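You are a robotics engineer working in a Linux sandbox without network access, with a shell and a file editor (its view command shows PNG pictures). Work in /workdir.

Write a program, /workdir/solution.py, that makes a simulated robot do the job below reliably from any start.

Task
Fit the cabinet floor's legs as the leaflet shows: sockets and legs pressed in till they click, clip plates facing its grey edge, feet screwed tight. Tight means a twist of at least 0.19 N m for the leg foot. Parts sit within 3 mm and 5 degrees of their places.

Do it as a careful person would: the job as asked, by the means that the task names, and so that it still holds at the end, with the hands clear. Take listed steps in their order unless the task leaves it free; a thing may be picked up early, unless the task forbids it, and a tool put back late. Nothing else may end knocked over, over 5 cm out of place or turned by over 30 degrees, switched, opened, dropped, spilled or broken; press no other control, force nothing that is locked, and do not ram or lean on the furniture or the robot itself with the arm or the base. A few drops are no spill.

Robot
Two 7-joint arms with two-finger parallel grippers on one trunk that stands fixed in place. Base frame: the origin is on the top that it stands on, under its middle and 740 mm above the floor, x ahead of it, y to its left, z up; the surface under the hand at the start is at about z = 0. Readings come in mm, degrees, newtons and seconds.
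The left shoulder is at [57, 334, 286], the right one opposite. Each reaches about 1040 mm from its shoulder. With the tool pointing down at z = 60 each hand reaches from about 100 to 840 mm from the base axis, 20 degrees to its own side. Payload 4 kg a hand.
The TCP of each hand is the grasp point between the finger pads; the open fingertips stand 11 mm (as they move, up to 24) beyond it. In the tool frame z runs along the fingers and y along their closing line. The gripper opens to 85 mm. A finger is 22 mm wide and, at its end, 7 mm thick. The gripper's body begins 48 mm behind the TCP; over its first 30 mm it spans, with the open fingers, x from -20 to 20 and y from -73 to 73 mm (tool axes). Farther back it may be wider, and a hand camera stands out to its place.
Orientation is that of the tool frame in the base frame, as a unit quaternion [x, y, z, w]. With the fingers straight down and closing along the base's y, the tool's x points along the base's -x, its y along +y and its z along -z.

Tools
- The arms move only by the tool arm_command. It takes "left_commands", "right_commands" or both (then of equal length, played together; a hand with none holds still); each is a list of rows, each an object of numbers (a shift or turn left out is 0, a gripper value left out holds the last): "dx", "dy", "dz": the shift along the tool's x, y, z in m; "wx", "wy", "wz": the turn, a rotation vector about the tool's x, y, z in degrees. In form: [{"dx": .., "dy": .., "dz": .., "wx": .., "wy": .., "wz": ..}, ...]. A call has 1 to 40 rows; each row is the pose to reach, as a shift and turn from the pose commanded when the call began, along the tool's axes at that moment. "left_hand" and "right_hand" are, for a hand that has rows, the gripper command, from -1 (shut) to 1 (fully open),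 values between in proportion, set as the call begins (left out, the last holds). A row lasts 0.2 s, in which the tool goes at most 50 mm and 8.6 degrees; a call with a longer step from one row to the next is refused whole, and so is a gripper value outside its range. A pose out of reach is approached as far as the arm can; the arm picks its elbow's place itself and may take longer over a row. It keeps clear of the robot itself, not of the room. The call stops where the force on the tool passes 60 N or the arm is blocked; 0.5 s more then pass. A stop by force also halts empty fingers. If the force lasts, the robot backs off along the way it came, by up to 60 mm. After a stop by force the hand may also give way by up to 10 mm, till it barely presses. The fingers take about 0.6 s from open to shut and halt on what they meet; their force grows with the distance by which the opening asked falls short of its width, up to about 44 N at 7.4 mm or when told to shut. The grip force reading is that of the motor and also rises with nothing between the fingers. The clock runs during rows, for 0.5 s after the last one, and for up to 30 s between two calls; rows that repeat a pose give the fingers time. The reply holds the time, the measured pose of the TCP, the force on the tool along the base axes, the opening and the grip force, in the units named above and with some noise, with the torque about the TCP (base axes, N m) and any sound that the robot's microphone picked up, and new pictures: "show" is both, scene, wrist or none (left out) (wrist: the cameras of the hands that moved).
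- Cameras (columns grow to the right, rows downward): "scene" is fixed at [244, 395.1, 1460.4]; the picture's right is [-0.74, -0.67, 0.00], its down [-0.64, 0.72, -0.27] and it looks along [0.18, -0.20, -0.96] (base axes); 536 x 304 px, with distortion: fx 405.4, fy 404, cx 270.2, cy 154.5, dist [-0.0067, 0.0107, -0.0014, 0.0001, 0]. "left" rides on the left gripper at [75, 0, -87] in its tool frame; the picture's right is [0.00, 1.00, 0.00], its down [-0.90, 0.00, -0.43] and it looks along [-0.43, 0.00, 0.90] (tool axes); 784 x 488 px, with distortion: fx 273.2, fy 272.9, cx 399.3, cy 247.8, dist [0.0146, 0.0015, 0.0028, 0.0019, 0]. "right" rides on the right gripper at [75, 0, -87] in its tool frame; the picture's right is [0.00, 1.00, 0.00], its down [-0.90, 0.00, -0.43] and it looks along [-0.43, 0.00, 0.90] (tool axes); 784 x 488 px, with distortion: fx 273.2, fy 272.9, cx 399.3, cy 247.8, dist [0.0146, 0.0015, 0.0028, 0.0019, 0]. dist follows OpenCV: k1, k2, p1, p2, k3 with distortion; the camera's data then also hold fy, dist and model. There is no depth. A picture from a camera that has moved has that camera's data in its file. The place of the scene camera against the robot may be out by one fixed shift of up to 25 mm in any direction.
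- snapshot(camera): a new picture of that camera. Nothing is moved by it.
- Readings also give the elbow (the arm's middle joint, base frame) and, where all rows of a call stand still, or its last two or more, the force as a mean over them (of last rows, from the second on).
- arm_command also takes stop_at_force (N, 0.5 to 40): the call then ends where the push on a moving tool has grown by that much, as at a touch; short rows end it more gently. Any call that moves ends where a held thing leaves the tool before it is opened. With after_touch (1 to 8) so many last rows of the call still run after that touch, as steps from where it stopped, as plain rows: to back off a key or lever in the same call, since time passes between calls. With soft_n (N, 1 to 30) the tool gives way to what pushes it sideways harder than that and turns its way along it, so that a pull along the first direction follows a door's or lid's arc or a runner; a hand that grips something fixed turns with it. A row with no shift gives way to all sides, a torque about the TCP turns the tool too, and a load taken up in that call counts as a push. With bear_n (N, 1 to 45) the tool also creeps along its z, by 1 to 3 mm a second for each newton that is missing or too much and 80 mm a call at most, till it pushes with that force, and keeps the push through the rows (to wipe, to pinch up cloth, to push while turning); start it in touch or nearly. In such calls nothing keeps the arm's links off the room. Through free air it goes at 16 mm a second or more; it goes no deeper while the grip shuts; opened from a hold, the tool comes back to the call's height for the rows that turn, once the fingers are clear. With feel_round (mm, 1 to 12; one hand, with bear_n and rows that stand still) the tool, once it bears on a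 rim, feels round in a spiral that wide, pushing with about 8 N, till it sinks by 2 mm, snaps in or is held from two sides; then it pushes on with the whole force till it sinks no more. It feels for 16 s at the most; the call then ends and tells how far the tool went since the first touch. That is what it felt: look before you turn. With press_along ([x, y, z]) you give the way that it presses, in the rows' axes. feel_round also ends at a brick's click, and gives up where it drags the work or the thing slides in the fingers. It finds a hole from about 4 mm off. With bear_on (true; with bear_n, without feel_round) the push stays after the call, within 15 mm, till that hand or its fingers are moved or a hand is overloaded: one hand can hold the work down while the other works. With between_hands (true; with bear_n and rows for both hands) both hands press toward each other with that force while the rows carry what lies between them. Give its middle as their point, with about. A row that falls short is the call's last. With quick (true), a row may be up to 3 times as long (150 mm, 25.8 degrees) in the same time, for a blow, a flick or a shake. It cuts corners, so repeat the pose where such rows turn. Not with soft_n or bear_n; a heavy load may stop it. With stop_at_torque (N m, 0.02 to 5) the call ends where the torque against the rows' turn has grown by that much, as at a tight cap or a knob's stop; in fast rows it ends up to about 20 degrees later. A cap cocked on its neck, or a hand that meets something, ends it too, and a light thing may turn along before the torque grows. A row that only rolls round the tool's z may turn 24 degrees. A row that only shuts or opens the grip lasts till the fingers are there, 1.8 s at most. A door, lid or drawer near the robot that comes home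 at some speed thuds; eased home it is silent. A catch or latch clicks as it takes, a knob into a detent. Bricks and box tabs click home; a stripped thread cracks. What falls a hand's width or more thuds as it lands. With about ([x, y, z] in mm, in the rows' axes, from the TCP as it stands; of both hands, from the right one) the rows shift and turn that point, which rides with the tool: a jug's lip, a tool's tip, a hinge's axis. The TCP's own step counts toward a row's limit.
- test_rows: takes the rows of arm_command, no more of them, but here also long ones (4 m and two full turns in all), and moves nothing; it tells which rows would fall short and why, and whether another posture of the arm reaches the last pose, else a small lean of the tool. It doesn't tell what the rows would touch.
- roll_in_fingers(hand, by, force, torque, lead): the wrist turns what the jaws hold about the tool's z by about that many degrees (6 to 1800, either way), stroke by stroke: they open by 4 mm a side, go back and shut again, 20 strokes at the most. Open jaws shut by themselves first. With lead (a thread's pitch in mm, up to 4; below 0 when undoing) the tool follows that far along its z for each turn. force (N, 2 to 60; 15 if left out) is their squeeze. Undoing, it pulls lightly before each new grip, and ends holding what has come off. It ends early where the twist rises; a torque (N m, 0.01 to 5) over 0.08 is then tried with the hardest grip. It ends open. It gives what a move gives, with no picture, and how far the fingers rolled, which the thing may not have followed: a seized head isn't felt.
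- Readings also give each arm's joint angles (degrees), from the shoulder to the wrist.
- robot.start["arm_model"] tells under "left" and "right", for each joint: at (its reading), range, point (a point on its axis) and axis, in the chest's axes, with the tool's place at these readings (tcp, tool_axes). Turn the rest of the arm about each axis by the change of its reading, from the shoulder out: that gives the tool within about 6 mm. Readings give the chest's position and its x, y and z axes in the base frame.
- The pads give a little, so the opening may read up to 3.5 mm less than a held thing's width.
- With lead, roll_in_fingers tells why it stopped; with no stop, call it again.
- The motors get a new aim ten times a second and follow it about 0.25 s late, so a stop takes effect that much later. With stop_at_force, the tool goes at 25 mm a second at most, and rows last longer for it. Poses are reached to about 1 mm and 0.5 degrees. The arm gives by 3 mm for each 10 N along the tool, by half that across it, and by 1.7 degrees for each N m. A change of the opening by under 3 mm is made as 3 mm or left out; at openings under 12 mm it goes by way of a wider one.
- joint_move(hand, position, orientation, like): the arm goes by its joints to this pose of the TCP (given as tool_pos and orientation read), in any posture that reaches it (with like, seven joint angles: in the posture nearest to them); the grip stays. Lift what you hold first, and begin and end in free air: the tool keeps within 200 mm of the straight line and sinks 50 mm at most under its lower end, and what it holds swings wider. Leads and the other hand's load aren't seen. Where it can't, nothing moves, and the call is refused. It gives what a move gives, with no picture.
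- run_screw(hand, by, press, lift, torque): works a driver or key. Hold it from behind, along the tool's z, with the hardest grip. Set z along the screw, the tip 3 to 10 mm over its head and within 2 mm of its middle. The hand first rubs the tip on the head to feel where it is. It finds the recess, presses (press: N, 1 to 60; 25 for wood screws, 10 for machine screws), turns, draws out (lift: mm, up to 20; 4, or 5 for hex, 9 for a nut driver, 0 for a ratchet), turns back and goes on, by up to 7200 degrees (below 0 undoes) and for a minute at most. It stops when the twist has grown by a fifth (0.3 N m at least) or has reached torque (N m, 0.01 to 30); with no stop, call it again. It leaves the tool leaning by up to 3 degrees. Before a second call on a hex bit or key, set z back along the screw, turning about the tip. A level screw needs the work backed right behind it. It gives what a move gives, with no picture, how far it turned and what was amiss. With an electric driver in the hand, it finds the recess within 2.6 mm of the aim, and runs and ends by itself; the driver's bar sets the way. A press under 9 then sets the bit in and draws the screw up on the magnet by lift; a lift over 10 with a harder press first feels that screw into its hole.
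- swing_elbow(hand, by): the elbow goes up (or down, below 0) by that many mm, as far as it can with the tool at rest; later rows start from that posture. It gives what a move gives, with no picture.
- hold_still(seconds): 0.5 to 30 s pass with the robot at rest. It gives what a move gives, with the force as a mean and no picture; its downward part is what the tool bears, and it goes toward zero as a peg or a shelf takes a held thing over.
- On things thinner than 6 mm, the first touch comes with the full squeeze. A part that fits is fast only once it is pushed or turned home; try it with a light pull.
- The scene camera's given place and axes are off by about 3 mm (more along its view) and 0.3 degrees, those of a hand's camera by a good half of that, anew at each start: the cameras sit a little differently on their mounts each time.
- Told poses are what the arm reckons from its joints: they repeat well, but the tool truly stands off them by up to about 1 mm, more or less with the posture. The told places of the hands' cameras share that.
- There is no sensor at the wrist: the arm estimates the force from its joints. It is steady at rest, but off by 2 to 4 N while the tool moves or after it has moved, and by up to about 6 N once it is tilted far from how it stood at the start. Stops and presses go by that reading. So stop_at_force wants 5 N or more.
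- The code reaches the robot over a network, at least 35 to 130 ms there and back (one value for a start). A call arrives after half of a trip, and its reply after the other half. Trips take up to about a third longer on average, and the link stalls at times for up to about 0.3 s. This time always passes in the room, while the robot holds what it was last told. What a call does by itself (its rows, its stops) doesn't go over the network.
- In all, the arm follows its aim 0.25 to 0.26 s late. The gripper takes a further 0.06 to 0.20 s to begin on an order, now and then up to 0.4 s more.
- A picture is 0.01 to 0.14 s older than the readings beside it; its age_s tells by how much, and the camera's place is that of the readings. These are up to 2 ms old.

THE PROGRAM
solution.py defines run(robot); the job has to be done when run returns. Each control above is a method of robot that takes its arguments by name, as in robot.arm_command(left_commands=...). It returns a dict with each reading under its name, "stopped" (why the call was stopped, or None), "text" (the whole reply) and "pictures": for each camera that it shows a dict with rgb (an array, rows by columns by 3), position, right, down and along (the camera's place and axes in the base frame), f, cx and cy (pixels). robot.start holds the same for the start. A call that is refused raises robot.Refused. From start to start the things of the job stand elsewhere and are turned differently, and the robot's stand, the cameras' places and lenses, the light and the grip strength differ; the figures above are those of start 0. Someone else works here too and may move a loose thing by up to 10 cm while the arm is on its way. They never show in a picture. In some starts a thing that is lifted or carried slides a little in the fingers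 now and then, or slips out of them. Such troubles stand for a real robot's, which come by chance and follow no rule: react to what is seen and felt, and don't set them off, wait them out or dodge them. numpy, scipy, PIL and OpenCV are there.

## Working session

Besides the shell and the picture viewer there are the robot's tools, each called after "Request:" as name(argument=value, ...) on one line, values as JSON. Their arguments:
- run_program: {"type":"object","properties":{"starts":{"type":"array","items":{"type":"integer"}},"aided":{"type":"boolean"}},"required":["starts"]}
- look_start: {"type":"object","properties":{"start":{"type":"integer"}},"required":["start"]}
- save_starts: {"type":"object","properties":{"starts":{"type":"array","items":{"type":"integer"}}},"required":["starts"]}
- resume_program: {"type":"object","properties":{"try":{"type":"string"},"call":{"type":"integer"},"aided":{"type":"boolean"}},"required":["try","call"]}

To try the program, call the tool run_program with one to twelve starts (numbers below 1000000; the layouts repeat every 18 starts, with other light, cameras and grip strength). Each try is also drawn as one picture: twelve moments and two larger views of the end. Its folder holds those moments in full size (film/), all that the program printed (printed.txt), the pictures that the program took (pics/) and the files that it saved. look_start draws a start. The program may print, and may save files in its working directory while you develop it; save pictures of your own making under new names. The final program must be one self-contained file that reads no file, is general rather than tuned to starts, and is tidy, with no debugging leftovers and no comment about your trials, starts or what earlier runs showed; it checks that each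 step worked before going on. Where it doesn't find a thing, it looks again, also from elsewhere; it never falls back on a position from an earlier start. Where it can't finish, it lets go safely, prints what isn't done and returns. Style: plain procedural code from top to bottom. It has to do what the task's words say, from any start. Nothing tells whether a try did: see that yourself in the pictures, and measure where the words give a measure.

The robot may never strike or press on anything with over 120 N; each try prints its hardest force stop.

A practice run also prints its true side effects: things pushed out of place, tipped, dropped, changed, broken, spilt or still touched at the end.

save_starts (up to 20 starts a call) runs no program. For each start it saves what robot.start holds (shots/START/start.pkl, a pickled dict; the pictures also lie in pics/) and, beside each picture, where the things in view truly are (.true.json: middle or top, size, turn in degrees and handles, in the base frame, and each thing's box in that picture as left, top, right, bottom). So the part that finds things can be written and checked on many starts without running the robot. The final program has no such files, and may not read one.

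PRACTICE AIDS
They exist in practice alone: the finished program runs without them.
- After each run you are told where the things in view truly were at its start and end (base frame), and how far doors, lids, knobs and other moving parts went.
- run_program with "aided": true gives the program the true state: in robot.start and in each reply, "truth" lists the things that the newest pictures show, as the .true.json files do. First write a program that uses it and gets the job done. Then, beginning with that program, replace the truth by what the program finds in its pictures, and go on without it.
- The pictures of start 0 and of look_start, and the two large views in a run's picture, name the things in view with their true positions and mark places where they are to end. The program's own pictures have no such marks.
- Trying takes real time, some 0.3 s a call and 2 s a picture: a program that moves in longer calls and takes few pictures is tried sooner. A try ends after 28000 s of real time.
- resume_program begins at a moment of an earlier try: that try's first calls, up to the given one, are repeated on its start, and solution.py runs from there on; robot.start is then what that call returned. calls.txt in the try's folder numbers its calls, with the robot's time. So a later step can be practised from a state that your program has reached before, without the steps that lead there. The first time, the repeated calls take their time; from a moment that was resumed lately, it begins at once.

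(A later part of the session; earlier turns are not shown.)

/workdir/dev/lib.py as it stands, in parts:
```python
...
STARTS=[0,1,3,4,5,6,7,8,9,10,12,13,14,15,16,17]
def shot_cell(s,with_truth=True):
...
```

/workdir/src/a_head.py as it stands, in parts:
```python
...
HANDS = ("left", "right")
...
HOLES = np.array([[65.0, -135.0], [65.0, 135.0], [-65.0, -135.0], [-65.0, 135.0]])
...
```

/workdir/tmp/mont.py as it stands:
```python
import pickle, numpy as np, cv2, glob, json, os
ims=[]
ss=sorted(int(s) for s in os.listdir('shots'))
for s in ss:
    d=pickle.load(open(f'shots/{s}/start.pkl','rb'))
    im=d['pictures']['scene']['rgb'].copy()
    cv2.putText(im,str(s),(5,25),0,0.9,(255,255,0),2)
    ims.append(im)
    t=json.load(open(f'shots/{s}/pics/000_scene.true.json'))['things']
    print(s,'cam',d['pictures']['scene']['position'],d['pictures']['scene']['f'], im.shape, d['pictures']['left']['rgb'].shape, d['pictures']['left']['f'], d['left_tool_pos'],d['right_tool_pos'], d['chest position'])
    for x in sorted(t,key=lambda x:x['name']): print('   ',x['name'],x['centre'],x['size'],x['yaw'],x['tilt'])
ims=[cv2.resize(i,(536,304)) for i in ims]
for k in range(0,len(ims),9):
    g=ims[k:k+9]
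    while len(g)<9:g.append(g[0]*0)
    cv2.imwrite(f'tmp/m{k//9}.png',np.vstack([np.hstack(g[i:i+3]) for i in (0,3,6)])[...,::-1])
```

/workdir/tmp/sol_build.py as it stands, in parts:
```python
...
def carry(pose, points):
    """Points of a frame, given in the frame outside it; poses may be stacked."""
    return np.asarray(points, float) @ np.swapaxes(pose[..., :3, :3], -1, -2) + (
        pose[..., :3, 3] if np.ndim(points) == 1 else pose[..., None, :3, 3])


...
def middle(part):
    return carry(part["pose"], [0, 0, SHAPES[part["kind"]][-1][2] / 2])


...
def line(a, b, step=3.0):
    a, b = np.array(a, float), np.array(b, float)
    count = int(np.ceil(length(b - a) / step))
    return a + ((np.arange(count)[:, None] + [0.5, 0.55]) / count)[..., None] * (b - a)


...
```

```bash
cd /workdir; cat src/g_task.py
```

```text
# ---------------------------------------------------------------- picking up and putting in

def grips(kind, upside_down=False):
    """The ways to hold a part, the best first: the tool's pose in the part's frame, and the width held."""
    width, low, depth = (UPSIDE_DOWN_GRIPS if upside_down else GRIPS)[kind]
    own = shift(0, 0, SHAPES[kind][-1][2]) @ turn(0, 180) if upside_down else np.eye(4)
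    leans = (-45, 45, -60, 60, -30, 30, 0) if kind == "leg" else (0, 15, -15, 30, -30, 45, -45, 60, -60)
    return [(own @ turn(2, about) @ shift(0, 0, low + depth * np.cos(np.radians(lean)) + 11 * abs(np.sin(np.radians(lean))))
             @ turn(1, 180 + lean) @ shift(0, 0, depth - finger_tip(width)), width)
            for lean in leans for about in ((0, 180) if kind == "clip" else (0,))]


def alike(kind, pose, step=15):
    """The poses in which a part fills the same room, with its y level."""
    return pose @ turn(2, np.arange(0, 360, 360 if kind == "clip" else step if abs(pose[2, 2]) > 0.9 else 180))


def nearest_tool(cell, hand, tools):
    """Of these poses, the one turned most like the tool, and by how much it differs."""
    traces = (tools[:, :3, :3] * tool_now(cell, hand)[:3, :3]).sum((1, 2))
    return tools[np.argmax(traces)], np.degrees(np.arccos(np.clip((traces.max() - 1) / 2, -1, 1)))


def approach(tools):
    """For grasping poses, the stacks that lead to them from over the part and lift it."""
    tools = tools[tools[:, 2, 2] < -0.45]
    stacks = np.stack([tools] * 4, axis=1)
    back = UP - tools[:, :3, 2]
    stacks[:, :3, :3, 3] += np.array([85, 35, 0])[:, None] * (back / length(back)[:, None])[:, None]
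    stacks[:, 3, 2, 3] += 75
    return stacks


def place_of(cell, hole, height):
    return cell["board"] @ shift(*HOLES[hole], height)


def stacked_in(cell, hole):
    return [part for part in cell["parts"] if hole is not None and part["hole"] == hole]


def goals_for(cell, kind, holes):
    """Where a part may go, by preference: to a hole, or else onto the board to be taken anew.

    Each goal is a hole or None, the part's poses there, and how high over them to begin.
    """
    meets, _, home = HEIGHTS[kind]
    choices = [[(hole, alike(kind, place_of(cell, hole, home)), meets - home + 50) for hole in holes]]
    spots = [cell["board"] @ shift(0, y, BOARD_TOP) for y in (0, -45, 45)]
    taken = [middle(part) for part in loose_parts(cell)]
    spots = [spot for spot in spots if not any(30 < length(place - spot[:3, 3]) < 90 for place in taken)]
    for tilt in TILTS[kind][:2]:
        poses = [(spot @ turn(2, np.arange(0, 360, 15)))[:, None] @ alike(kind, resting(kind, tilt), 180) for spot in spots]
        choices.append([(None, np.reshape(some, (-1, 4, 4)), 80.0) for some in poses])
    return choices


def plan_put(cell, hand, goals, in_hand, width):
    """The easiest of these goals for a part held so: its cost, the stack, its first joints, the goal."""
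    plans = [(np.inf, None, None, None)]
    for goal in goals:
        tools = goal[1] @ np.linalg.inv(in_hand)
        tools = tools[tools[:, 2, 2] < -0.45]
        stacks = np.stack([shift(0, 0, goal[2]) @ tools, tools], axis=1)
        plans.append(best_posture(cell, hand, stacks, hand_spheres(width + 16), stacked_in(cell, goal[0])) + (goal,))
    return min(plans, key=lambda plan: plan[0])


def plan_pick(cell, kind, holes):
    """Choose a part, a hand and a grip that also suit where the part has to go."""
    for goals in goals_for(cell, kind, holes):
        best = (np.inf,)
        for rank in range(len(grips(kind))):
            if best[0] < 150 + 10 * rank:
                break
            for hand in HANDS:
                puts = {}
                for part in loose_parts(cell, kind):
                    upside_down = bool(part["pose"][2, 2] < -0.9)
                    grip, width = grips(kind, upside_down)[rank]
                    stacks = approach(alike(kind, part["pose"]) @ grip)
                    cost, _, joints = best_posture(cell, hand, stacks, hand_spheres(width + 18), [part])
                    if cost < best[0] and upside_down not in puts:
                        puts[upside_down] = plan_put(cell, hand, goals, np.linalg.inv(grip), width)[0]
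                    cost += puts.get(upside_down, np.inf) + 12 * rank
                    if cost < best[0]:
                        best = (cost, hand, part, grip, width, joints)
        if best[0] < np.inf:
            return best[1:]
    return None


def free_along(cell, hand, stack, skip):
    """Whether the hand has room at these poses, the arm keeping the posture that it has."""
    now = joints_now(cell, hand)
    joints = arm_joints(cell["arms"][hand], stack, now[2] * cell["arms"][hand]["sense"][2],
                        np.sign(now[5] * cell["arms"][hand]["sense"][5]))
    spheres = hand_spheres(cell["now"][hand + "_finger_gap"])
    return np.isfinite(joints).all() and clearance(cell, hand, joints, spheres, skip).min() > -2


def pick_up(cell, hand, part, grip, width, joints):
    """Look at a part from close by, take it and lift it; tells whether it is in the hand."""
    kind, expected = part["kind"], middle(part)
    if not go_to(cell, hand, joints):
        return False
    set_gap(cell, hand, width + 18)
    picture = take_picture(cell, hand)
    refit_board(cell, picture)
    forget(cell, part)
    note_parts(cell, picture, expected, 220)
    part = min(loose_parts(cell, kind), key=lambda seen: length(middle(seen) - expected), default=None)
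    if part is None or length(middle(part) - expected) > 15:
        search_anew(cell, expected)
        return False
    grasp, turned = nearest_tool(cell, hand, alike(kind, part["pose"]) @ grip)
    stacks = approach(grasp[None])
    if turned > 15 or not free_along(cell, hand, stacks[0], [part]):
        return False
    over, near, _, lifted = stacks[0]
    if go_straight(cell, hand, shift(*(near[:3, 3] - over[:3, 3]) * 0.3) @ over) and go_straight(
            cell, hand, grasp, 5.0, stop_at_force=10):
        lying = abs(part["pose"][2, 2]) < 0.9
        spread = (1.5, 1.5, 0.6, 0, 0, 2 * (lying or kind == "clip"))
        pose, share = refit_part(cell, take_picture(cell, hand), part, shift(*middle(part)), spread)
        if share > 0.45 and abs(set_gap(cell, hand, 0) - width) < 4.5:
            forget(cell, part)
            part["in_hand"] = gripped(kind, np.linalg.inv(tool_now(cell, hand)) @ pose)
            part["width"], part["misses"], cell["held"][hand] = width, 0, part
            go_straight(cell, hand, lifted)
            return still_held(cell, hand)
        set_gap(cell, hand, width + 18)
    go_straight(cell, hand, over)
    part["range"] = np.inf
    return False


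def gripped(kind, in_hand):
    """The closing fingers bring a part's axis into the plane between them."""
    axis = in_hand[:3, 2]
    flat = axis * [1, 0, 1] / length(axis * [1, 0, 1])
    turned = nudge(np.r_[in_hand[:3, 3] - carry(in_hand, [0, 0, 0]), np.degrees(np.cross(axis, flat))]) @ in_hand
    turned[1, 3] = 0.0
    return turned


def still_held(cell, hand):
    """Whether the fingers still hold their part; if not, it has to be looked for, lying any way up."""
    part = cell["held"][hand]
    if cell["now"][hand + "_finger_gap"] > part["width"] - 6:
        return True
    print("a %s slipped out of the fingers" % part["kind"])
    cell["held"][hand] = None
    cell["dropped"].add(part["kind"])
    search_anew(cell, tool_now(cell, hand)[:3, 3] * [1, 1, 0])
    return False


def check_hold(cell, hand, picture):
    """See whether the part has slid or turned in the fingers."""
    part, tool = cell["held"][hand], tool_now(cell, hand)
    seen = dict(part, pose=tool @ part["in_hand"])
    pose, share = refit_part(cell, picture, seen, tool, (3, 0.3, 4, 0, 4, 3 * (part["kind"] == "clip")))
    change = np.linalg.inv(seen["pose"]) @ pose
    cell["debug"] = (share, np.linalg.inv(tool) @ pose)
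    if share > 0.45 and (length(change[:3, 3]) > 1.5 or Rotation.from_matrix(change[:3, :3]).magnitude() > np.radians(2)):
        part["in_hand"] = np.linalg.inv(tool) @ pose


def lower_face(cell, hand):
    return (tool_now(cell, hand) @ cell["held"][hand]["in_hand"])[2, 3]


def insert(cell, hand, seat):
    """Lower a part into or onto what takes it, feeling round if it lands on the rim; tells whether it is in."""
    kind = cell["held"][hand]["kind"]
    meets, loose, home = HEIGHTS[kind]
    if not go_exactly(cell, hand, shift(0, 0, meets + 6 - home) @ seat):
        return False
    free = push_now(cell, hand)
    go_up(cell, hand, loose - 6 - lower_face(cell, hand), 2.0, stop_at_force=8)
    if still_held(cell, hand) and lower_face(cell, hand) > (meets + loose) / 2:
        send(cell, "arm_command", **{hand + "_commands": [{}, {}]}, bear_n=8, feel_round=5,
             press_along=(-tool_now(cell, hand)[2, :3]).tolist())
        for _ in range(5):
            if push_now(cell, hand) - free > 4:
                go_up(cell, hand, (push_now(cell, hand) - free) / 2.5)
        cell["aim"][hand] = tool_now(cell, hand)
        if loose + 3 < lower_face(cell, hand) < meets - 3:
            go_up(cell, hand, loose - 6 - lower_face(cell, hand), 2.0, stop_at_force=8)
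    if cell["held"][hand] is None or not still_held(cell, hand) or lower_face(cell, hand) > (meets + loose) / 2:
        return False
    if kind == "clip":
        go_up(cell, hand, home - 10 - lower_face(cell, hand), 3.0, stop_at_force=26)
    return True


def let_go(cell, hand, hole, pose):
    part = cell["held"][hand]
    set_gap(cell, hand, part["width"] + 16)
    cell["held"][hand] = None
    cell["parts"].append({"kind": part["kind"], "pose": pose, "hole": hole, "home": False, "range": np.inf})
    go_up(cell, hand, 90)


def put_down(cell, hand, holes):
    """Take what the hand holds to one of these holes, or else onto the board; tells whether it let go."""
    part = cell["held"][hand]
    kind = part["kind"]
    for goals in goals_for(cell, kind, holes if part["misses"] < 3 else ()):
        _, stack, joints, goal = plan_put(cell, hand, goals, part["in_hand"], part["width"])
        if goal is not None:
            break
    part["misses"] += 1
    arrived = goal is not None and go_to(cell, hand, joints)
    if not still_held(cell, hand) or not arrived:
        return False
    hole, poses, _ = goal
    before, picture = cell["board"], take_picture(cell, hand)
    check_hold(cell, hand, picture)
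    if not refit_board(cell, picture):
        locate_board(cell)
        return False
    poses = cell["board"] @ np.linalg.inv(before) @ poses
    seat, turned = nearest_tool(cell, hand, poses @ np.linalg.inv(part["in_hand"]))
    if turned > 12 or not free_along(cell, hand, seat[None], stacked_in(cell, hole)):
        return False
    if hole is None:
        go_straight(cell, hand, shift(0, 0, 12) @ seat)
        go_up(cell, hand, -22, 2.0, stop_at_force=8)
        let_go(cell, hand, None, seat @ part["in_hand"])
        return True
    cell["heard"] = ""
    if insert(cell, hand, seat):
        let_go(cell, hand, hole, place_of(cell, hole, HEIGHTS[kind][1]))
        return True
    go_up(cell, hand, 50)
    return False


# ---------------------------------------------------------------- pressing and screwing home

def stand_over(cell, part, gap, height, hands=HANDS):
    """Bring a hand upright over a fitted part, as the board now lies; gives the hand and its pose at that height."""
    def tools():
        return place_of(cell, part["hole"], height) @ turn(2, np.arange(0, 360, 15)) @ turn(1, 180)

    over = max(HEIGHTS[part["kind"]][0] + SHAPES[part["kind"]][-1][2] + 45 - height, 45)
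    stacks = np.stack([shift(0, 0, over) @ tools(), tools()], axis=1)
    plans = [best_posture(cell, hand, stacks, hand_spheres(gap), stacked_in(cell, part["hole"])) + (hand,) for hand in hands]
    cost, _, joints, hand = min(plans, key=lambda plan: plan[0])
    if cost == np.inf or not go_to(cell, hand, joints):
        return None, None
    if not refit_board(cell, take_picture(cell, hand)):
        locate_board(cell)
        return None, None
    set_gap(cell, hand, gap)
    return hand, nearest_tool(cell, hand, tools())[0]


def press_home(cell, part):
    """Press a part with the fingertips till it clicks, or a clip till it sits on the socket."""
    kind = part["kind"]
    meets, loose, home = HEIGHTS[kind]
    if kind != "clip" and "snap" in cell["heard"]:
        return True
    hand, seat = stand_over(cell, part, PRESS_GAPS[kind], home + SHAPES[kind][-1][2] + finger_tip(PRESS_GAPS[kind]))
    if hand is None:
        return False

    def proud():
        return tool_now(cell, hand)[2, 3] - seat[2, 3]

    go_exactly(cell, hand, shift(0, 0, 50 if kind == "clip" else meets - home + 4) @ seat)
    free = push_now(cell, hand)
    touched = not go_up(cell, hand, -proud() - 8, 3.0, stop_at_force=8)
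    if not touched or not -4 < proud() < loose - home + 6:
        go_up(cell, hand, 90)
        forget(cell, part)
        cell["dropped"].add(kind)
        search_anew(cell, seat[:3, 3] * [1, 1, 0])
        return False
    pressed = False
    for _ in range(30):
        push = push_now(cell, hand) - free
        pressed = proud() < 2.0 and push > 30 if kind == "clip" else "snap" in cell["heard"]
        if pressed or push > 50 or not go_up(cell, hand, -np.clip((52 - push) / 4, 1.5, 6.0), 3.0, rest=1):
            break
    go_straight(cell, hand, shift(0, 0, 85 if kind == "clip" else 50) @ seat)
    return pressed


def screwing_room(cell, hand, part):
    """The least room for an arm as it turns a foot, its elbow swinging to either side."""
    tools = place_of(cell, part["hole"], HEIGHTS["foot"][2]) @ turn(2, np.arange(0, 360, 30)) @ grips("foot")[0][0]
    joints = np.vstack([arm_joints(cell["arms"][hand], tools, swivel, 1) for swivel in (-60, 0, 60)])
    if not (joint_room(cell["arms"][hand], joints * [1, 1, 1, 1, 1, 1, 0]) > 3).all():
        return -np.inf
    return clearance(cell, hand, joints, hand_spheres(70), stacked_in(cell, part["hole"])).min()


def screw_home(cell, part):
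    """Run a foot down its thread till the twist rises, and see that it is down."""
    _, loose, home = HEIGHTS["foot"]
    rooms = {hand: min(screwing_room(cell, hand, part), 25) for hand in HANDS}
    height = part["pose"][2, 3] + grips("foot")[0][0][2, 3]
    hand, grasp = stand_over(cell, part, 70, height, [hand for hand in HANDS if rooms[hand] == max(rooms.values())])
    if hand is None:
        return False
    go_exactly(cell, hand, shift(0, 0, 28) @ grasp)
    tight = False
    if go_straight(cell, hand, grasp, 5.0, stop_at_force=10) and abs(set_gap(cell, hand, 45) - GRIPS["foot"][0]) < 4.5:
        for _ in range(4):
            stopped = send(cell, "roll_in_fingers", hand=hand, by=1300, force=20, torque=TWIST, lead=PITCH)["stopped"]
            if stopped:
                tight = "twist" in stopped
                break
        cell["aim"][hand] = tool_now(cell, hand)
    set_gap(cell, hand, 70)
    go_up(cell, hand, 60)
    picture = take_picture(cell, hand)
    refit_board(cell, picture)
    part["pose"] = place_of(cell, part["hole"], home if tight else loose)
    pose, share = refit_part(cell, picture, part, part["pose"], (0.4, 0.4, 4, 0, 0, 0))
    cell["debug"] = (share, pose[2, 3])
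    part["pose"] = place_of(cell, part["hole"], np.clip(pose[2, 3], home, loose))
    return tight and share > 0.45 and pose[2, 3] < home + 3


# ---------------------------------------------------------------- the job

def fit_all(cell, kind):
    """One of the leaflet's steps; gives the holes at which it is not done."""
    while True:
        placed = [part for part in cell["parts"] if part["kind"] == kind and part["hole"] is not None]
        loose = [part for part in placed if not part["home"]]
        holes = [hole for hole in PLACES[kind] if hole not in [part["hole"] for part in placed]]
        holding = [hand for hand in HANDS if cell["held"][hand] is not None]
        cell["rounds"] += 1
        if not (holes or loose) or cell["setbacks"] > 10 or cell["rounds"] > 120:
            return holes + [part["hole"] for part in loose]
        if loose:
            part = loose[0]
            done = part["home"] = screw_home(cell, part) if kind == "foot" else press_home(cell, part)
            if done:
                part["pose"], cell["setbacks"] = place_of(cell, part["hole"], HEIGHTS[kind][2]), 0
        elif holding:
            done = put_down(cell, holding[0], holes)
        else:
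            find_missing(cell)
            plan = plan_pick(cell, kind, holes)
            done = plan is not None and pick_up(cell, *plan)
            if plan is None:
                cell["dropped"].add(kind)
                search_anew(cell, cell["board"][:3, 3])
        cell["setbacks"] += not done


def begin(robot):
    start = robot.start
    cell = {"robot": robot, "now": dict(start), "heard": "", "random": np.random.default_rng(0), "busy": None,
            "arms": {hand: arm_geometry(start, hand) for hand in HANDS}, "held": dict.fromkeys(HANDS),
            "mount": {name: np.eye(4) for name in HANDS + ("scene",)}, "cameras": {}, "aim": {}, "rest": {},
            "board": None, "leaflet": None, "parts": [], "dropped": set(), "setbacks": 0, "rounds": 0}
    for hand in HANDS:
        camera, tool = camera_of(start["pictures"][hand]), tool_now(cell, hand)
        cell["cameras"][hand], cell["aim"][hand] = dict(camera, pose=np.linalg.inv(tool) @ camera["pose"]), tool
        go_up(cell, hand, max(LEAFLET_RISE + 95 - tool[2, 3], 1))
        cell["rest"][hand] = joints_now(cell, hand)
    return cell


def run(robot):
    cell = begin(robot)
    hand, picture = locate_board(cell)
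    if hand is None:
        print("not done: the board or the leaflet was not found, so nothing is fitted")
        return
    search_anew(cell, cell["board"][:3, 3])
    note_parts(cell, picture, picture["pose"][:3, 3], 560)
    for side in (hand, HANDS[hand == "left"]):
        fold_away(cell, side)
    for side in HANDS:
        calibrate(cell, side)
    for kind in PLACES:
        undone = fit_all(cell, kind)
        if undone:
            print("not done: the %s at %d of the holes, and the leaflet's later steps" % (kind, len(undone)))
            break
    else:
        print("done: sockets, legs, clips and feet are fitted")
    for side in HANDS:
        for _ in range(3):
            if cell["held"][side] is not None:
                put_down(cell, side, ())
    if cell["busy"] is not None:
        go_to(cell, cell["busy"], rest_posture(cell, cell["busy"]))
```

```bash
cd /workdir; cat src/e_see.py
```

```text
# ---------------------------------------------------------------- pictures

def camera_of(shot):
    pose = np.eye(4)
    pose[:3] = np.column_stack([shot[key] for key in ("right", "down", "along", "position")])
    lens = np.array([[shot["f"], 0, shot["cx"]], [0, shot.get("fy", shot["f"]), shot["cy"]], [0, 0, 1]])
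    return {"pose": pose, "lens": lens, "size": shot["rgb"].shape[1::-1]}


def develop(cell, name, shot):
    """A picture without distortion, its colours taken against the table's."""
    picture = camera_of(shot)
    picture["pose"] = picture["pose"] @ cell["mount"][name]
    picture["spheres"] = np.vstack([MAST] + [robot_spheres(cell, hand, joints_now(cell, hand)) for hand in HANDS])
    maps = cv2.initUndistortRectifyMap(picture["lens"], np.array(shot.get("dist", [0.0] * 5)), None,
                                       picture["lens"], picture["size"], cv2.CV_32FC1)
    rgb = cv2.remap(np.float32(shot["rgb"]), *maps, cv2.INTER_CUBIC, borderMode=cv2.BORDER_REPLICATE)
    logs = np.log(np.maximum(cv2.GaussianBlur(rgb, (0, 0), 0.7), 0) + 8)
    picture["colour"] = logs @ np.float32([[1 / 3, -0.5, 1], [1 / 3, -0.5, -1], [1 / 3, 1, 0]])
    if cell["board"] is None:
        points = grid(np.arange(50, 650, 15), np.arange(-450, 550, 15), 0).reshape(-1, 3)
        tints = np.zeros((len(points), 1))
    else:
        points = carry(cell["board"], grid(np.arange(-270, 270, 15), np.arange(-570, 570, 15), 0).reshape(-1, 3))
        tints = (board_distance(cell, points) < 0)[:, None] * BOARD_TINT
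    seen = in_view(cell, picture, points, 5.0)
    if seen.any():
        picture["colour"] -= np.median((colour_at(picture, project(picture, points)) - tints)[seen], axis=0)
    return picture


def take_picture(cell, name):
    return develop(cell, name, cell["robot"].snapshot(camera=name)["pictures"][name])


def project(camera, points, pose=None):
    p = carry(np.linalg.inv(camera["pose"] if pose is None else pose), points)
    return p[..., :2] / np.maximum(p[..., 2:], 1e-3) * np.diag(camera["lens"])[:2] + camera["lens"][:2, 2]


def colour_at(picture, pixels):
    where = np.float32(np.clip(pixels, -1, 9999)).reshape(len(pixels), -1, 2)
    colours = cv2.remap(picture["colour"], where, None, cv2.INTER_LINEAR, borderMode=cv2.BORDER_REPLICATE)
    return colours.reshape(pixels.shape[:-1] + (3,))


def hides(part, eye, points, grow=0.0):
    """Which of these points a part hides from the eye."""
    to_part = np.linalg.inv(part["pose"])
    p = carry(to_part, points)
    d = carry(to_part, eye) - p
    flat, rise = d[..., :2], d[..., 2] + 1e-9
    hidden = np.zeros(p.shape[:-1], bool)
    for number, (x, y, r, low, high) in enumerate(cylinders(part["kind"])):
        a, b, start = (low - grow - p[..., 2]) / rise, (high + grow - p[..., 2]) / rise, p[..., :2] - (x, y)
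        first, last = np.maximum(np.minimum(a, b), 0), np.minimum(np.maximum(a, b), 1)
        nearest = np.clip(-(start * flat).sum(-1) / ((flat ** 2).sum(-1) + 1e-9), first, last)
        hit = (first < last) & (length(start + nearest[..., None] * flat) < r + grow)
        if part["kind"] == "clip" and number == 0:
            hit &= np.maximum(*[length(start + share[..., None] * flat) for share in (first, last)]) > BORE - grow
        hidden |= hit
    return hidden


def in_view(cell, camera, points, margin, parts=()):
    """Which points are in the camera's frame and not hidden by the robot, the leaflet or these parts."""
    pixels, eye = project(camera, points), camera["pose"][:3, 3]
    seen = ((pixels > 4) & (pixels < np.array(camera["size"]) - 5)).all(-1)
    points, spheres = points[seen], camera["spheres"]
    spheres = spheres[length(spheres[:, :3] - eye) > spheres[:, 3] + 10]
    reach, centres = length(points - eye)[:, None], spheres[:, :3] - eye
    along = (points - eye) / reach @ centres.T
    nearest = np.clip(along, 0, reach)
    free = ((centres ** 2).sum(1) - 2 * nearest * along + nearest ** 2 > (spheres[:, 3] + margin) ** 2).all(1)
    if cell["leaflet"] is not None:
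        shares = np.linspace(0, min(1.0, LEAFLET_RISE / eye[2]), 20)[:, None, None]
        free &= leaflet_distance(cell, points + shares * (eye - points)).min(0) > 8
    for part in parts:
        free &= ~hides(part, eye, points, margin)
    seen[seen] = free
    return seen


# ---------------------------------------------------------------- fitting edges

def rim(radius, z, x=0.0, y=0.0):
    """An edge is given as pairs of close points along it."""
    a = np.linspace(0, 2 * np.pi, int(2.2 * radius), endpoint=False)[:, None] + [0, 0.004]
    return np.stack([x + radius * np.cos(a), y + radius * np.sin(a), np.full_like(a, z)], axis=-1)


def line(a, b, step=3.0):
    a, b = np.array(a, float), np.array(b, float)
    count = int(np.ceil(length(b - a) / step))
    return a + ((np.arange(count)[:, None] + [0.5, 0.55]) / count)[..., None] * (b - a)


def part_edges(part, eye):
    """The rims and the outline that a part shows to the eye."""
    kind, own_eye = part["kind"], carry(np.linalg.inv(part["pose"]), eye)
    top = SHAPES[kind][-1][2]
    edges = [rim(BORE, top)] if kind in ("socket", "clip") else []
    for r, low, high in SHAPES[kind]:
        edges += [rim(r, low), rim(r, high)]
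        half = np.degrees(np.arccos(r / max(length(own_eye[:2]), r)))
        for side in (half, -half) if half > 0 else ():
            edges.append(carry(turn(2, heading(own_eye) + side), line((r, 0, low), (r, 0, high))))
    if kind == "clip":
        back, wing, neck = PLATE_FACE - PLATE_THICKNESS, PLATE_WIDTH / 2, NECK_WIDTH / 2
        half = [(21.0, neck), (back, neck), (back, wing), (PLATE_FACE, wing)]
        corners = half + [(x, -y) for x, y in half[::-1]]
        edges += [line(a + (z,), b + (z,), 2.0) for a, b in zip(corners, corners[1:]) for z in (0, top)]
    edges = carry(part["pose"], np.concatenate(edges))
    return edges[~hides(part, eye, edges[:, 0], -0.6)]


def all_parts(cell):
    """The parts that lie about or are fitted, and those in the hands."""
    held = [dict(part, pose=tool_now(cell, hand) @ part["in_hand"]) for hand, part in cell["held"].items() if part]
    return cell["parts"] + held


def shown(cell, picture, edges, hiding):
    return edges[in_view(cell, picture, edges[:, 0], 1.0, hiding)]


def board_edges(cell, picture):
    """What the picture shows of the board's top, its holes and the parts in them."""
    corners = [(x, y, BOARD_TOP) for x, y in ((BOARD_X[0], BOARD_Y[0]), (BOARD_X[0], BOARD_Y[1]),
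                                              (BOARD_X[1] - GREY_EDGE, BOARD_Y[1]), (BOARD_X[1] - GREY_EDGE, BOARD_Y[0]))]
    own = [line(a, b, 7.0) for a, b in zip(corners, corners[1:] + corners[:1])]
    own += [rim(HOLE_RADIUS, BOARD_TOP, x, y) for x, y in HOLES]
    parts = all_parts(cell)
    edges = [shown(cell, picture, carry(cell["board"], np.concatenate(own)), parts)]
    for part in parts:
        if part["hole"] is not None:
            own = part_edges(part, picture["pose"][:3, 3])
            own = own[own[:, 0, 2] > BOARD_TOP + 1]
            edges.append(shown(cell, picture, own, [other for other in parts if other is not part]))
    return np.concatenate(edges)


def fit_edges(views, frame, spread, camera_spread=(0,) * 6):
    """Move a model till its edges lie on those of the pictures; views are pairs of a picture and edges.

    The spreads tell how far it may be off along and about the frame's axes, and the camera along and about
    its own. Gives the model's motion, the camera's, and the share of the edges that was found.
    """
    spread = np.r_[spread, camera_spread].astype(float)
    scale = np.eye(12)[spread > 0] * spread
    views = [(picture, edges) for picture, edges in views if len(edges)]
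    if sum(len(edges) for _, edges in views) < 15:
        return np.eye(4), np.eye(4), 0.0
    steps, values, random = np.arange(-26, 26.1, 0.5), np.zeros(len(scale)), np.random.default_rng(0)

    def motions(values):
        return frame @ nudge((values @ scale)[:6]) @ np.linalg.inv(frame), nudge((values @ scale)[6:])

    def pixels(values):
        model, mount = motions(values)
        return np.concatenate([project(picture, carry(model, edges), picture["pose"] @ mount) for picture, edges in views])

    for reach in (1.0, 0.3, 0.0):
        pairs = pixels(values)
        along = pairs[:, 1] - pairs[:, 0]
        normals = along[:, ::-1] * [1, -1] / np.maximum(length(along), 1e-9)[:, None]
        slopes = np.column_stack([((pixels(values + 0.01 * unit) - pairs)[:, 0] * normals).sum(1) / 0.01
                                  for unit in np.eye(len(values))])
        across = np.split(pairs[:, :1] + steps[:, None] * normals[:, None], np.cumsum([len(e) for _, e in views])[:-1])
        colours = np.concatenate([colour_at(picture, where) for (picture, _), where in zip(views, across)])
        contrast = length((np.roll(colours, 2, axis=1) - np.roll(colours, -2, axis=1)) * [1, 2.5, 2.5])
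        contrast[:, :2] = contrast[:, -2:] = 0
        strength = contrast ** 2 / (contrast ** 2 + 0.15 ** 2)
        tries = random.normal(0, reach, (2000 if reach else 1, len(values)))
        tries[0] = 0
        columns = np.clip(np.rint((slopes @ tries.T - steps[0]) * 2).astype(int), 0, len(steps) - 1)
        merit = np.take_along_axis(strength, columns, axis=1).mean(0) - 0.004 * ((values + tries) ** 2).sum(1)
        change = tries[np.argmax(merit)]
        for _ in range(8):
            near = np.exp(-0.5 * ((steps - (slopes @ change)[:, None]) / 1.2) ** 2)
            pull = near * contrast ** 3 + 1e-12
            found, weight = pull @ steps / pull.sum(1), (near * strength).sum(1) / (near.sum(1) + 1e-9)
            change = np.linalg.solve(slopes.T * weight @ slopes + np.eye(len(values)), slopes.T * weight @ found - values)
        values = values + change
    window = np.abs(steps - (slopes @ change)[:, None])
    on_edge, beside = (contrast * (window <= 1.0)).max(1), (contrast * (window <= 2.5)).max(1)
    return *motions(values), float(np.mean((on_edge > 0.08) & (on_edge > 0.9 * beside)))


def refit_part(cell, picture, part, frame, spread):
    """A part's pose as the picture shows it, and how well it shows it."""
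    edges = part_edges(part, picture["pose"][:3, 3])
    others = [other for other in all_parts(cell) if length(middle(other) - middle(part)) > 30]
    motion, _, share = fit_edges([(picture, shown(cell, picture, edges, others))], frame, spread)
    return motion @ part["pose"], share


def move_board(cell, pose):
    """The fitted parts go with the board."""
    for part in cell["parts"]:
        if part["hole"] is not None:
            part["pose"] = pose @ np.linalg.inv(cell["board"]) @ part["pose"]
    cell["board"] = pose


def refit_board(cell, picture):
    motion, _, share = fit_edges([(picture, board_edges(cell, picture))], cell["board"], (3, 3, 0, 0, 0, 1))
    if share > 0.55:
        move_board(cell, motion @ cell["board"])
    return share > 0.55


# ---------------------------------------------------------------- finding things

def chart(cell, picture, centre, half, step, z=0.0, parts=()):
    """A level plane as the picture shows it: its points, their colours, and which of them are in view."""
    span = step * np.arange(-(half // step), half // step + 1)
    points = grid(centre[0] + span, centre[1] + span, z)
    coarse = in_view(cell, picture, points[1::3, 1::3], 4.0, parts)
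    seen = np.pad(coarse.repeat(3, 0).repeat(3, 1), (0, 2))[:len(span), :len(span)]
    return points, colour_at(picture, project(picture, points)), seen


def soft(excess):
    return np.clip(excess, -1, 1).astype(np.float32)


def match(evidence, inside, beside):
    """Where a shape fits best on a chart of evidence for and against it: its merit, row and column."""
    weights = inside / max(inside.sum(), 1) - beside / max(beside.sum(), 1)
    merits = cv2.matchTemplate(np.float32(evidence), np.float32(weights / 2), cv2.TM_CCORR)
    row, column = np.unravel_index(np.argmax(merits), merits.shape)
    return float(merits[row, column]), row + len(inside) // 2, column + len(inside) // 2


def find_board(cell, picture, near):
    """The board's pose from its wooden top, and how much greyer its front edge shows than its back edge."""
    points, colours, seen = chart(cell, picture, near, 700, 4.0, BOARD_TOP)
    wooden = soft((colours[..., 2] - colours[..., 1] - 0.14) / 0.05) * seen
    span, half = 4.0 * np.arange(-60, 61), np.array([BOARD_X[1] - GREY_EDGE - BOARD_X[0], 2 * BOARD_Y[1]]) / 2
    tries = []
    for yaw in np.arange(0, 180, 1.5):
        beyond = (np.abs(carry(turn(2, -yaw), grid(span, span, 0))[..., :2]) - half).max(-1)
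        tries.append(match(wooden, beyond < 0, (beyond > 0) & (beyond < 20)) + (yaw,))
    merit, row, column, yaw = max(tries)
    if merit < 0.5:
        return None, 0.0
    poses = [shift(*points[row, column, :2]) @ turn(2, yaw + about) @ shift(-half[0] - BOARD_X[0]) for about in (0, 180)]
    greys = []
    for pose in poses:
        strip = carry(pose, grid(BOARD_X[1] + np.arange(-9, 4.0), np.arange(-170, 171, 5), BOARD_TOP))
        clear = in_view(cell, picture, strip, 4.0).all(0)
        blue = colour_at(picture, project(picture, strip))[:, clear, 1]
        greys.append(np.median(blue, axis=1).max() if clear.sum() > 10 else 0.05)
    return poses[int(np.argmax(greys))], abs(greys[0] - greys[1])


def find_leaflet(cell, picture):
    """The leaflet's pose from the white margin along its lower edge, behind the board."""
    points, colours, seen = chart(cell, picture, cell["board"][:3, 3], 750, 3.0)
    paper = soft((colours[..., 1] + 0.1 * colours[..., 0] - 0.055) / 0.03) * seen
    own, span, tries = carry(np.linalg.inv(cell["board"]), points), 3.0 * np.arange(-85, 86), []
    paper *= (own[..., 0] < BOARD_X[0]) & (own[..., 0] > BOARD_X[0] - 230)
    for yaw in heading(cell["board"][:, 0]) + np.arange(-24, 25, 1.5):
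        x, y, _ = np.moveaxis(carry(turn(2, -yaw), grid(span, span, 0)), -1, 0)
        margin, beyond = (x < 0) & (x > -9), np.abs(y) - LEAFLET_WIDTH / 2
        table = (x > 0) & (x < 9) & (beyond < 0) | (np.abs(x) < 9) & (beyond > 0) & (beyond < 30)
        tries.append(match(paper, margin & (beyond < 0), table) + (yaw,))
    merit, row, column, yaw = max(tries)
    pose = shift(*points[row, column]) @ turn(2, yaw)
    corners = [(-LEAFLET_RUN * up, LEAFLET_WIDTH / 2 * side, LEAFLET_RISE * up)
               for up, side in ((0.6, -1), (0, -1), (0, 1), (0.6, 1))]
    edges = carry(pose, np.concatenate([line(a, b, 5.0) for a, b in zip(corners, corners[1:])]))
    motion, _, share = fit_edges([(picture, shown(cell, picture, edges, ()))], pose, (3, 8, 0, 0, 0, 1))
    return motion @ pose if merit > 0.6 and share > 0.6 else None


def best_parts(cell, picture, points, colours, evidence, kinds):
    """The parts that may make the blob in the middle of a patch of the chart, each with its merit."""
    eye, seed, inner = picture["pose"][:3, 3], points[len(points) // 2, len(points) // 2], points[10:-10, 10:-10]
    floor = BOARD_TOP * (board_distance(cell, seed + (eye - seed) * 35 / eye[2] - 25 * UP) < 0)
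    spot = seed + (eye - seed) * (floor + 18) / eye[2] - 18 * UP
    core = slice(len(points) // 2 - 8, len(points) // 2 + 9)
    lightness, tries = np.median(colours[core, core, 0][evidence[core, core] >= evidence[core, core].mean()]), []
    for kind in kinds:
        darkest, usual, lightest = LIGHTNESS[kind]
        if not darkest < lightness < lightest:
            continue
        own = np.minimum(evidence, soft(np.minimum(colours[..., 0] - darkest, lightest - colours[..., 0]) / 0.15))
        own[evidence == 0] = 0
        for tilt in TILTS[kind][:None if kind in cell["dropped"] else 1]:
            turned, rest = [], resting(kind, tilt)
            for yaw in np.arange(0, 360, 360 if tilt % 180 == 0 and kind != "clip" else 12):
                part = {"kind": kind, "pose": shift(*spot) @ turn(2, yaw) @ rest, "hole": None}
                inside = hides(part, eye, inner)
                merit, row, column = match(own, inside, cv2.dilate(np.uint8(inside), np.ones((5, 5))) > inside)
                part["pose"] = shift(*(points[row, column] - seed) * (1 - (floor + 18) / eye[2])) @ part["pose"]
                part["merit"] = merit - 0.15 * (lightness - usual) ** 2 - 0.04 * (tilt != TILTS[kind][0])
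                turned.append(part)
            best = int(np.argmax([part["merit"] for part in turned]))
            tries += [turned[best]] + [turned[best - len(turned) // 2]] * (len(turned) > 1)
    return tries


def find_parts(cell, picture, near, half, kinds):
    """The loose parts of these kinds that the picture shows round a place."""
    fitted = [part for part in all_parts(cell) if part["hole"] is not None or "in_hand" in part]
    points, colours, seen = chart(cell, picture, near, half + 110, 2.5, 0.0, fitted)
    eye, found = picture["pose"][:3, 3], []
    evidence = soft(np.maximum(colours[..., 1] + 0.1 * np.maximum(colours[..., 0], 0) - 0.075,
                               -0.2 * (colours[..., 0] + 0.85)) / 0.035)
    evidence *= seen
    surroundings = 1.4 * cv2.GaussianBlur(np.float32((evidence > -0.6) & seen), (0, 0), 22)
    wanted = np.pad(np.ones(np.array(seen.shape) - 84, bool), 42) & (length(points - eye) < 1.75 * eye[2])
    for _ in range(30):
        blobs = cv2.morphologyEx(np.float32(evidence > 0), cv2.MORPH_CLOSE, np.ones((11, 11)))
        heat = (cv2.GaussianBlur(blobs, (0, 0), 6) - surroundings) * wanted
        row, column = np.unravel_index(np.argmax(heat), heat.shape)
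        if heat[row, column] < 0.1:
            break
        patch = np.s_[row - 42:row + 43, column - 42:column + 43]
        tries = best_parts(cell, picture, points[patch], colours[patch], evidence[patch], kinds)
        least = max([part["merit"] - 0.2 for part in tries] + [0.4])
        tries = [part for part in tries if part["merit"] > least]
        for part in tries:
            for spread in ((2.5, 2.5, 0, 0, 0, 5), (1, 1, 0, 0, 0, 2)):
                spread = spread[:5] + (spread[5] * (part["kind"] == "clip" or abs(part["pose"][2, 2]) < 0.9),)
                part["pose"], share = refit_part(cell, picture, part, shift(*middle(part)), spread)
            part["debug"] = (part["merit"], share)
            part["merit"] += share
        best = max(tries, key=lambda part: part["merit"], default=None)
        if best is not None and best["merit"] > 1.0:
            best["range"] = length(middle(best) - eye)
            best["debug"] = [(t["kind"],) + tuple(np.round(t["debug"], 2).tolist()) for t in sorted(tries, key=lambda t: -t["merit"])]
            found.append(best)
            evidence[patch][hides(best, eye, points[patch], 4.0)] = 0
        wanted[row - 8:row + 9, column - 8:column + 9] = False
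    return found
```

```bash
cd /workdir; cat dev/lib.py dev/truth.py dev/logwrap.py tmp/p1.py dev/mont.py
```

```text
import pickle, json, glob, sys, os, time
def build():
    src=''.join(open('/workdir/src/'+n).read() for n in sorted(os.listdir('/workdir/src')) if n.endswith('.py'))
    open('/workdir/tmp/sol_build.py','w').write(src)
    sys.path.insert(0,'/workdir/tmp'); sys.dont_write_bytecode=True
    import sol_build
    return sol_build
S=build()
globals().update({k:v for k,v in vars(S).items() if not k.startswith('__')})
exec(open('/workdir/dev/truth.py').read())
STARTS=[0,1,3,4,5,6,7,8,9,10,12,13,14,15,16,17]
def shot_cell(s,with_truth=True):
    st=pickle.load(open(f'/workdir/shots/{s}/start.pkl','rb'))
    things={}
    for c in('scene','left','right'):
        for t in json.load(open(f'/workdir/shots/{s}/pics/000_{c}.true.json'))['things']: things[(t['name'],tuple(t['centre']))]=t
    cell={'robot':None,'now':dict(st),'heard':'','arms':{h:arm_geometry(st,h) for h in HANDS},'held':{h:None for h in HANDS},'parts':[],'board':None,'leaflet':None,'dropped':set(),
          'mount':{c:np.eye(4) for c in ('scene','left','right')},'random':np.random.default_rng(0),'busy':None,'setbacks':0}
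    cell['rest']={h:joints_now(cell,h) for h in HANDS}
    truth=true_world(things.values())
    if with_truth: cell.update(truth)
    return cell,st,truth
def true_part(t):
    kind=t['name'].split()[-1]; c=np.array(t['centre'],float); yaw=t['yaw']
    h=SHAPES[kind][-1][2]
    if kind=='leg' and t['tilt']>60: pose=shift(*c)@turn(2,yaw)@turn(1,90)@shift(0,0,-h/2)
    elif kind=='clip': pose=shift(*c)@turn(2,yaw-90)@shift(-7.5,0,-h/2)
    else: pose=shift(*c)@shift(0,0,-h/2)
    if abs(t['foot_top_z'][0])<0.6 and t['tilt']==0: pose[2,3]=0
    return {'kind':kind,'pose':pose,'tilt':t['tilt'],'hole':None}
def true_world(things):
    w={'parts':[]}
    for t in things:
        c=t['centre']
        if t['name']=='cabinet floor': w['board']=shift(c[0],c[1],0)@turn(2,t['yaw']-90)@shift(-6,0,0)
        elif t['name']=='leaflet': w['leaflet']=shift(c[0],c[1],0)@turn(2,t['yaw']-90)@shift(96.5,0,0)
        else: w['parts'].append(true_part(t))
    return w
def part_error(p,world):
    q=min(world['parts'],key=lambda q:length(middle(q)-middle(p)))
    d=middle(p)-middle(q)
    ax=2 if q['kind']=='leg' else 0
    a=wrap(heading(p['pose'][:,ax])-heading(q['pose'][:,ax])) if p['kind']==q['kind'] and p['kind'] in('leg','clip') else 0
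    return q,d,a


import pickle as _pk, time as _tm
class _Log:
    def __init__(s,r):
        s.r=r; s.start=r.start; s.Refused=r.Refused; s.f=open('log.txt','w'); s.n=0; s.t=_tm.time()
    def __getattr__(s,name):
        def call(**kw):
            hand=kw.get('hand') or kw.get('camera') or ('left' if 'left_commands' in kw else 'right')
            short={k:(np.round(v,1).tolist() if k in('position','like') else round(v,2) if isinstance(v,float) else v) for k,v in kw.items() if not k.endswith('commands') and k not in('orientation','hand','camera','position')}
            if name=='arm_command':
                rows=kw[hand+'_commands']; short['n']=len(rows); short['to']=[round(rows[-1].get(k,0)*(1000 if k[0]=='d' else 1),1) for k in('dx','dy','dz','wx','wy','wz')]
            try: r=getattr(s.r,name)(**kw)
            except s.Refused as e:
                print('   REFUSED',name,hand,short,e,file=s.f,flush=True); raise
            s.n+=1
            if name=='snapshot':
                print(s.n,'snap',hand,file=s.f,flush=True); return r
            if name=='test_rows': return r
            extra=[l for l in r['text'].split('\n') if not l.startswith(('left_','right_','chest','time','left joints','right joints'))]
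            print(s.n,'t%.0f'%r['time'],name[:5],hand,short,'->',r[hand+'_tool_pos'],'F',r[hand+'_ft_force'],'Tz',r[hand+'_wrist_torque'][2],'gap',r[hand+'_finger_gap'],'q',np.round(r[hand+'_joint angles']).astype(int).tolist(),[e.replace("the force on the tool changed by as much as was asked; the commanded pose now lies on the row's line, as far along as the tool got",'TOUCH') for e in extra] or '',file=s.f,flush=True)
            return r
        return call
_run=run
def run(robot):
    w=_Log(robot)
    _run(w)
    print('real time %.0f'%(_tm.time()-w.t),file=w.f,flush=True)
exec(open('/workdir/dev/lib.py').read())
def fake_go(cell,hand,goal):
    o=HANDS[hand=='left']
    if cell['busy']==o: fake_go(cell,o,rest_posture(cell,o))
    cell['busy']=hand
    way=find_way(cell,hand,goal)
    if way is None: print('[NO WAY]',end='')
    elif len(way)>2: print('[via%d]'%(len(way)-2),end='')
    cell['now'][hand+'_joint angles']=np.array(goal); return True
S.go_to=fake_go
for s in [int(a) for a in sys.argv[1:]] or STARTS:
    cell,st,truth=shot_cell(s); t0=time.time()
    print('\n==',s,len(cell['parts']),end=' ')
    for h in HANDS: fold_away(cell,h)
    print([cell['rest'][h][0].round() for h in HANDS])
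    for kind in PLACES:
        holes=list(PLACES[kind]); n=0
        while holes and loose_parts(cell,kind) and n<9:
            n+=1; t=time.time(); plan=plan_pick(cell,kind,holes)
            if plan is None: print(kind,'NO PLAN',[middle(p).round() for p in loose_parts(cell,kind)],holes,end=''); break
            hand,part,grip,width,joints=plan
            cell['now'][hand+'_finger_gap']=width+18
            fake_go(cell,hand,joints); forget(cell,part)
            lean=round(np.degrees(np.arcsin(grip[2,0])))
            cell['held'][hand]=dict(part,in_hand=np.linalg.inv(grip))
            for goals in goals_for(cell,kind,holes):
                c,stack,j,goal=plan_put(cell,hand,goals,np.linalg.inv(grip),width)
                if goal is not None: break
            fake_go(cell,hand,j); cell['held'][hand]=None
            print('%s:%s%+d>%s(%.0f,%.1fs)'%(kind[0],hand[0],lean,'STAGE' if goal[0] is None else goal[0],c,time.time()-t),end=' ')
            new={'kind':kind,'hole':goal[0],'pose':stack[1]@np.linalg.inv(grip)}
            cell['parts'].append(new)
            if goal[0] is not None:
                holes.remove(goal[0])
                if kind=='foot': print('screw',[round(max(screwing_room(cell,h,new),-99)) for h in HANDS],end=' ')
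        print()
import sys,cv2,numpy as np,glob,os
# usage: mont.py out cols scale files...
out=sys.argv[1];cols=int(sys.argv[2]);sc=float(sys.argv[3]);fs=sys.argv[4:]
ims=[]
for f in fs:
    im=cv2.imread(f); im=cv2.resize(im,(int(784*sc),int(488*sc)),interpolation=cv2.INTER_AREA if sc<1 else cv2.INTER_CUBIC)
    cv2.putText(im,os.path.basename(f)[:-4],(4,16),0,0.5,(0,255,255),1); ims.append(im)
while len(ims)%cols: ims.append(ims[0]*0)
cv2.imwrite(out,np.vstack([np.hstack(ims[i:i+cols]) for i in range(0,len(ims),cols)]))
```

```bash
cd /workdir; cat > tmp/lay.py <<'E'
exec(open('/workdir/dev/lib.py').read())
ims=[]
for s in STARTS:
    cell,st,truth=shot_cell(s)
    im=np.full((400,330,3),255,np.uint8)
    P=lambda p:(int(60+p[0]/4),int(200-p[1]/4))
    def poly(pose,pts,c): cv2.polylines(im,[np.int32([P(carry(pose,p)) for p in pts])],True,c,1)
    poly(cell['board'],[(-108,-185,0),(120,-185,0),(120,185,0),(-108,185,0)],(0,128,255))
    poly(cell['leaflet'],[(0,-210,0),(0,210,0),(-193,210,0),(-193,-210,0)],(128,128,128))
    for i,h in enumerate(HOLES): cv2.putText(im,str(i),P(carry(cell['board'],[*h,0])),0,0.4,(0,0,0),1)
    for h in HANDS: cv2.circle(im,P(cell['arms'][h]['points'][0]),13,(0,0,0),1)
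    cv2.circle(im,P((0,0)),14,(0,0,0),1)
    for p in cell['parts']:
        c={'socket':(0,0,0),'leg':(255,0,0),'clip':(0,0,255),'foot':(0,160,0)}[p['kind']]
        if p['kind']=='leg': cv2.line(im,P(p['pose'][:3,3]),P(carry(p['pose'],[0,0,84])),c,3); cv2.circle(im,P(carry(p['pose'],[0,0,84])),4,(255,0,255),-1)
        else: cv2.circle(im,P(middle(p)),6,c,-1)
        if p['kind']=='clip': cv2.line(im,P(p['pose'][:3,3]),P(carry(p['pose'],[44,0,0])),c,2)
    cv2.putText(im,str(s),(4,20),0,0.7,(0,0,0),2); cv2.rectangle(im,(0,0),(329,399),(0,0,0),1)
    ims.append(im)
cv2.imwrite('tmp/lay.png',np.vstack([np.hstack(ims[i:i+6]+[ims[0]*0]*(6-len(ims[i:i+6]))) for i in range(0,len(ims),6)]))
E
python3 tmp/lay.py; python3 tmp/p1.py 0 1
```

```text
== 0 14 [np.float64(-50.0), np.float64(15.0)]
s:l+0>0(10,0.1s) s:l+30>2(6,0.1s) [via1]s:l+45>3(20,0.5s) [via1]s:l+60>1(26,0.3s) 
[via1][via1]l:l-45>0(18,0.9s) [via1]l:l-45>1(22,0.8s) leg NO PLAN [array([175., 126.,  16.]), array([114.,  39.,  16.])] [2, 3]
[via1]c:l+0>0(17,0.3s) clip NO PLAN [array([809., -55.,   9.])] [1]
[via1]f:l+0>3(18,0.5s) screw [68, 52] [via1]f:r+0>1(19,0.6s) screw [50, 50] [via1]f:r+15>2(20,0.8s) screw [-99, 63] f:r+15>0(19,0.1s) screw [50, -99] 

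== 1 14 [np.float64(-50.0), np.float64(-50.0)]
s:l+0>3(10,0.3s) s:l+15>2(41,0.2s) [via1]s:l+30>1(38,0.5s) [NO WAY][NO WAY]s:l-30>0(75,7.6s) 
[via1]l:l-45>1(17,0.4s) [via1]l:l-45>3(21,0.2s) [via1][via1]l:l-45>2(29,1.0s) leg NO PLAN [array([ 283., -122.,   16.])] [0]
[via1][via1]c:l+0>1(33,0.4s) [via1][via1]c:l+30>0(98,1.2s) 
f:l+0>3(13,0.2s) screw [68, 68] f:l+0>1(15,0.1s) screw [50, 50] f:l+0>2(70,0.1s) screw [82, 82] [via1]f:l-30>0(51,0.6s) screw [-99, -26] 
```

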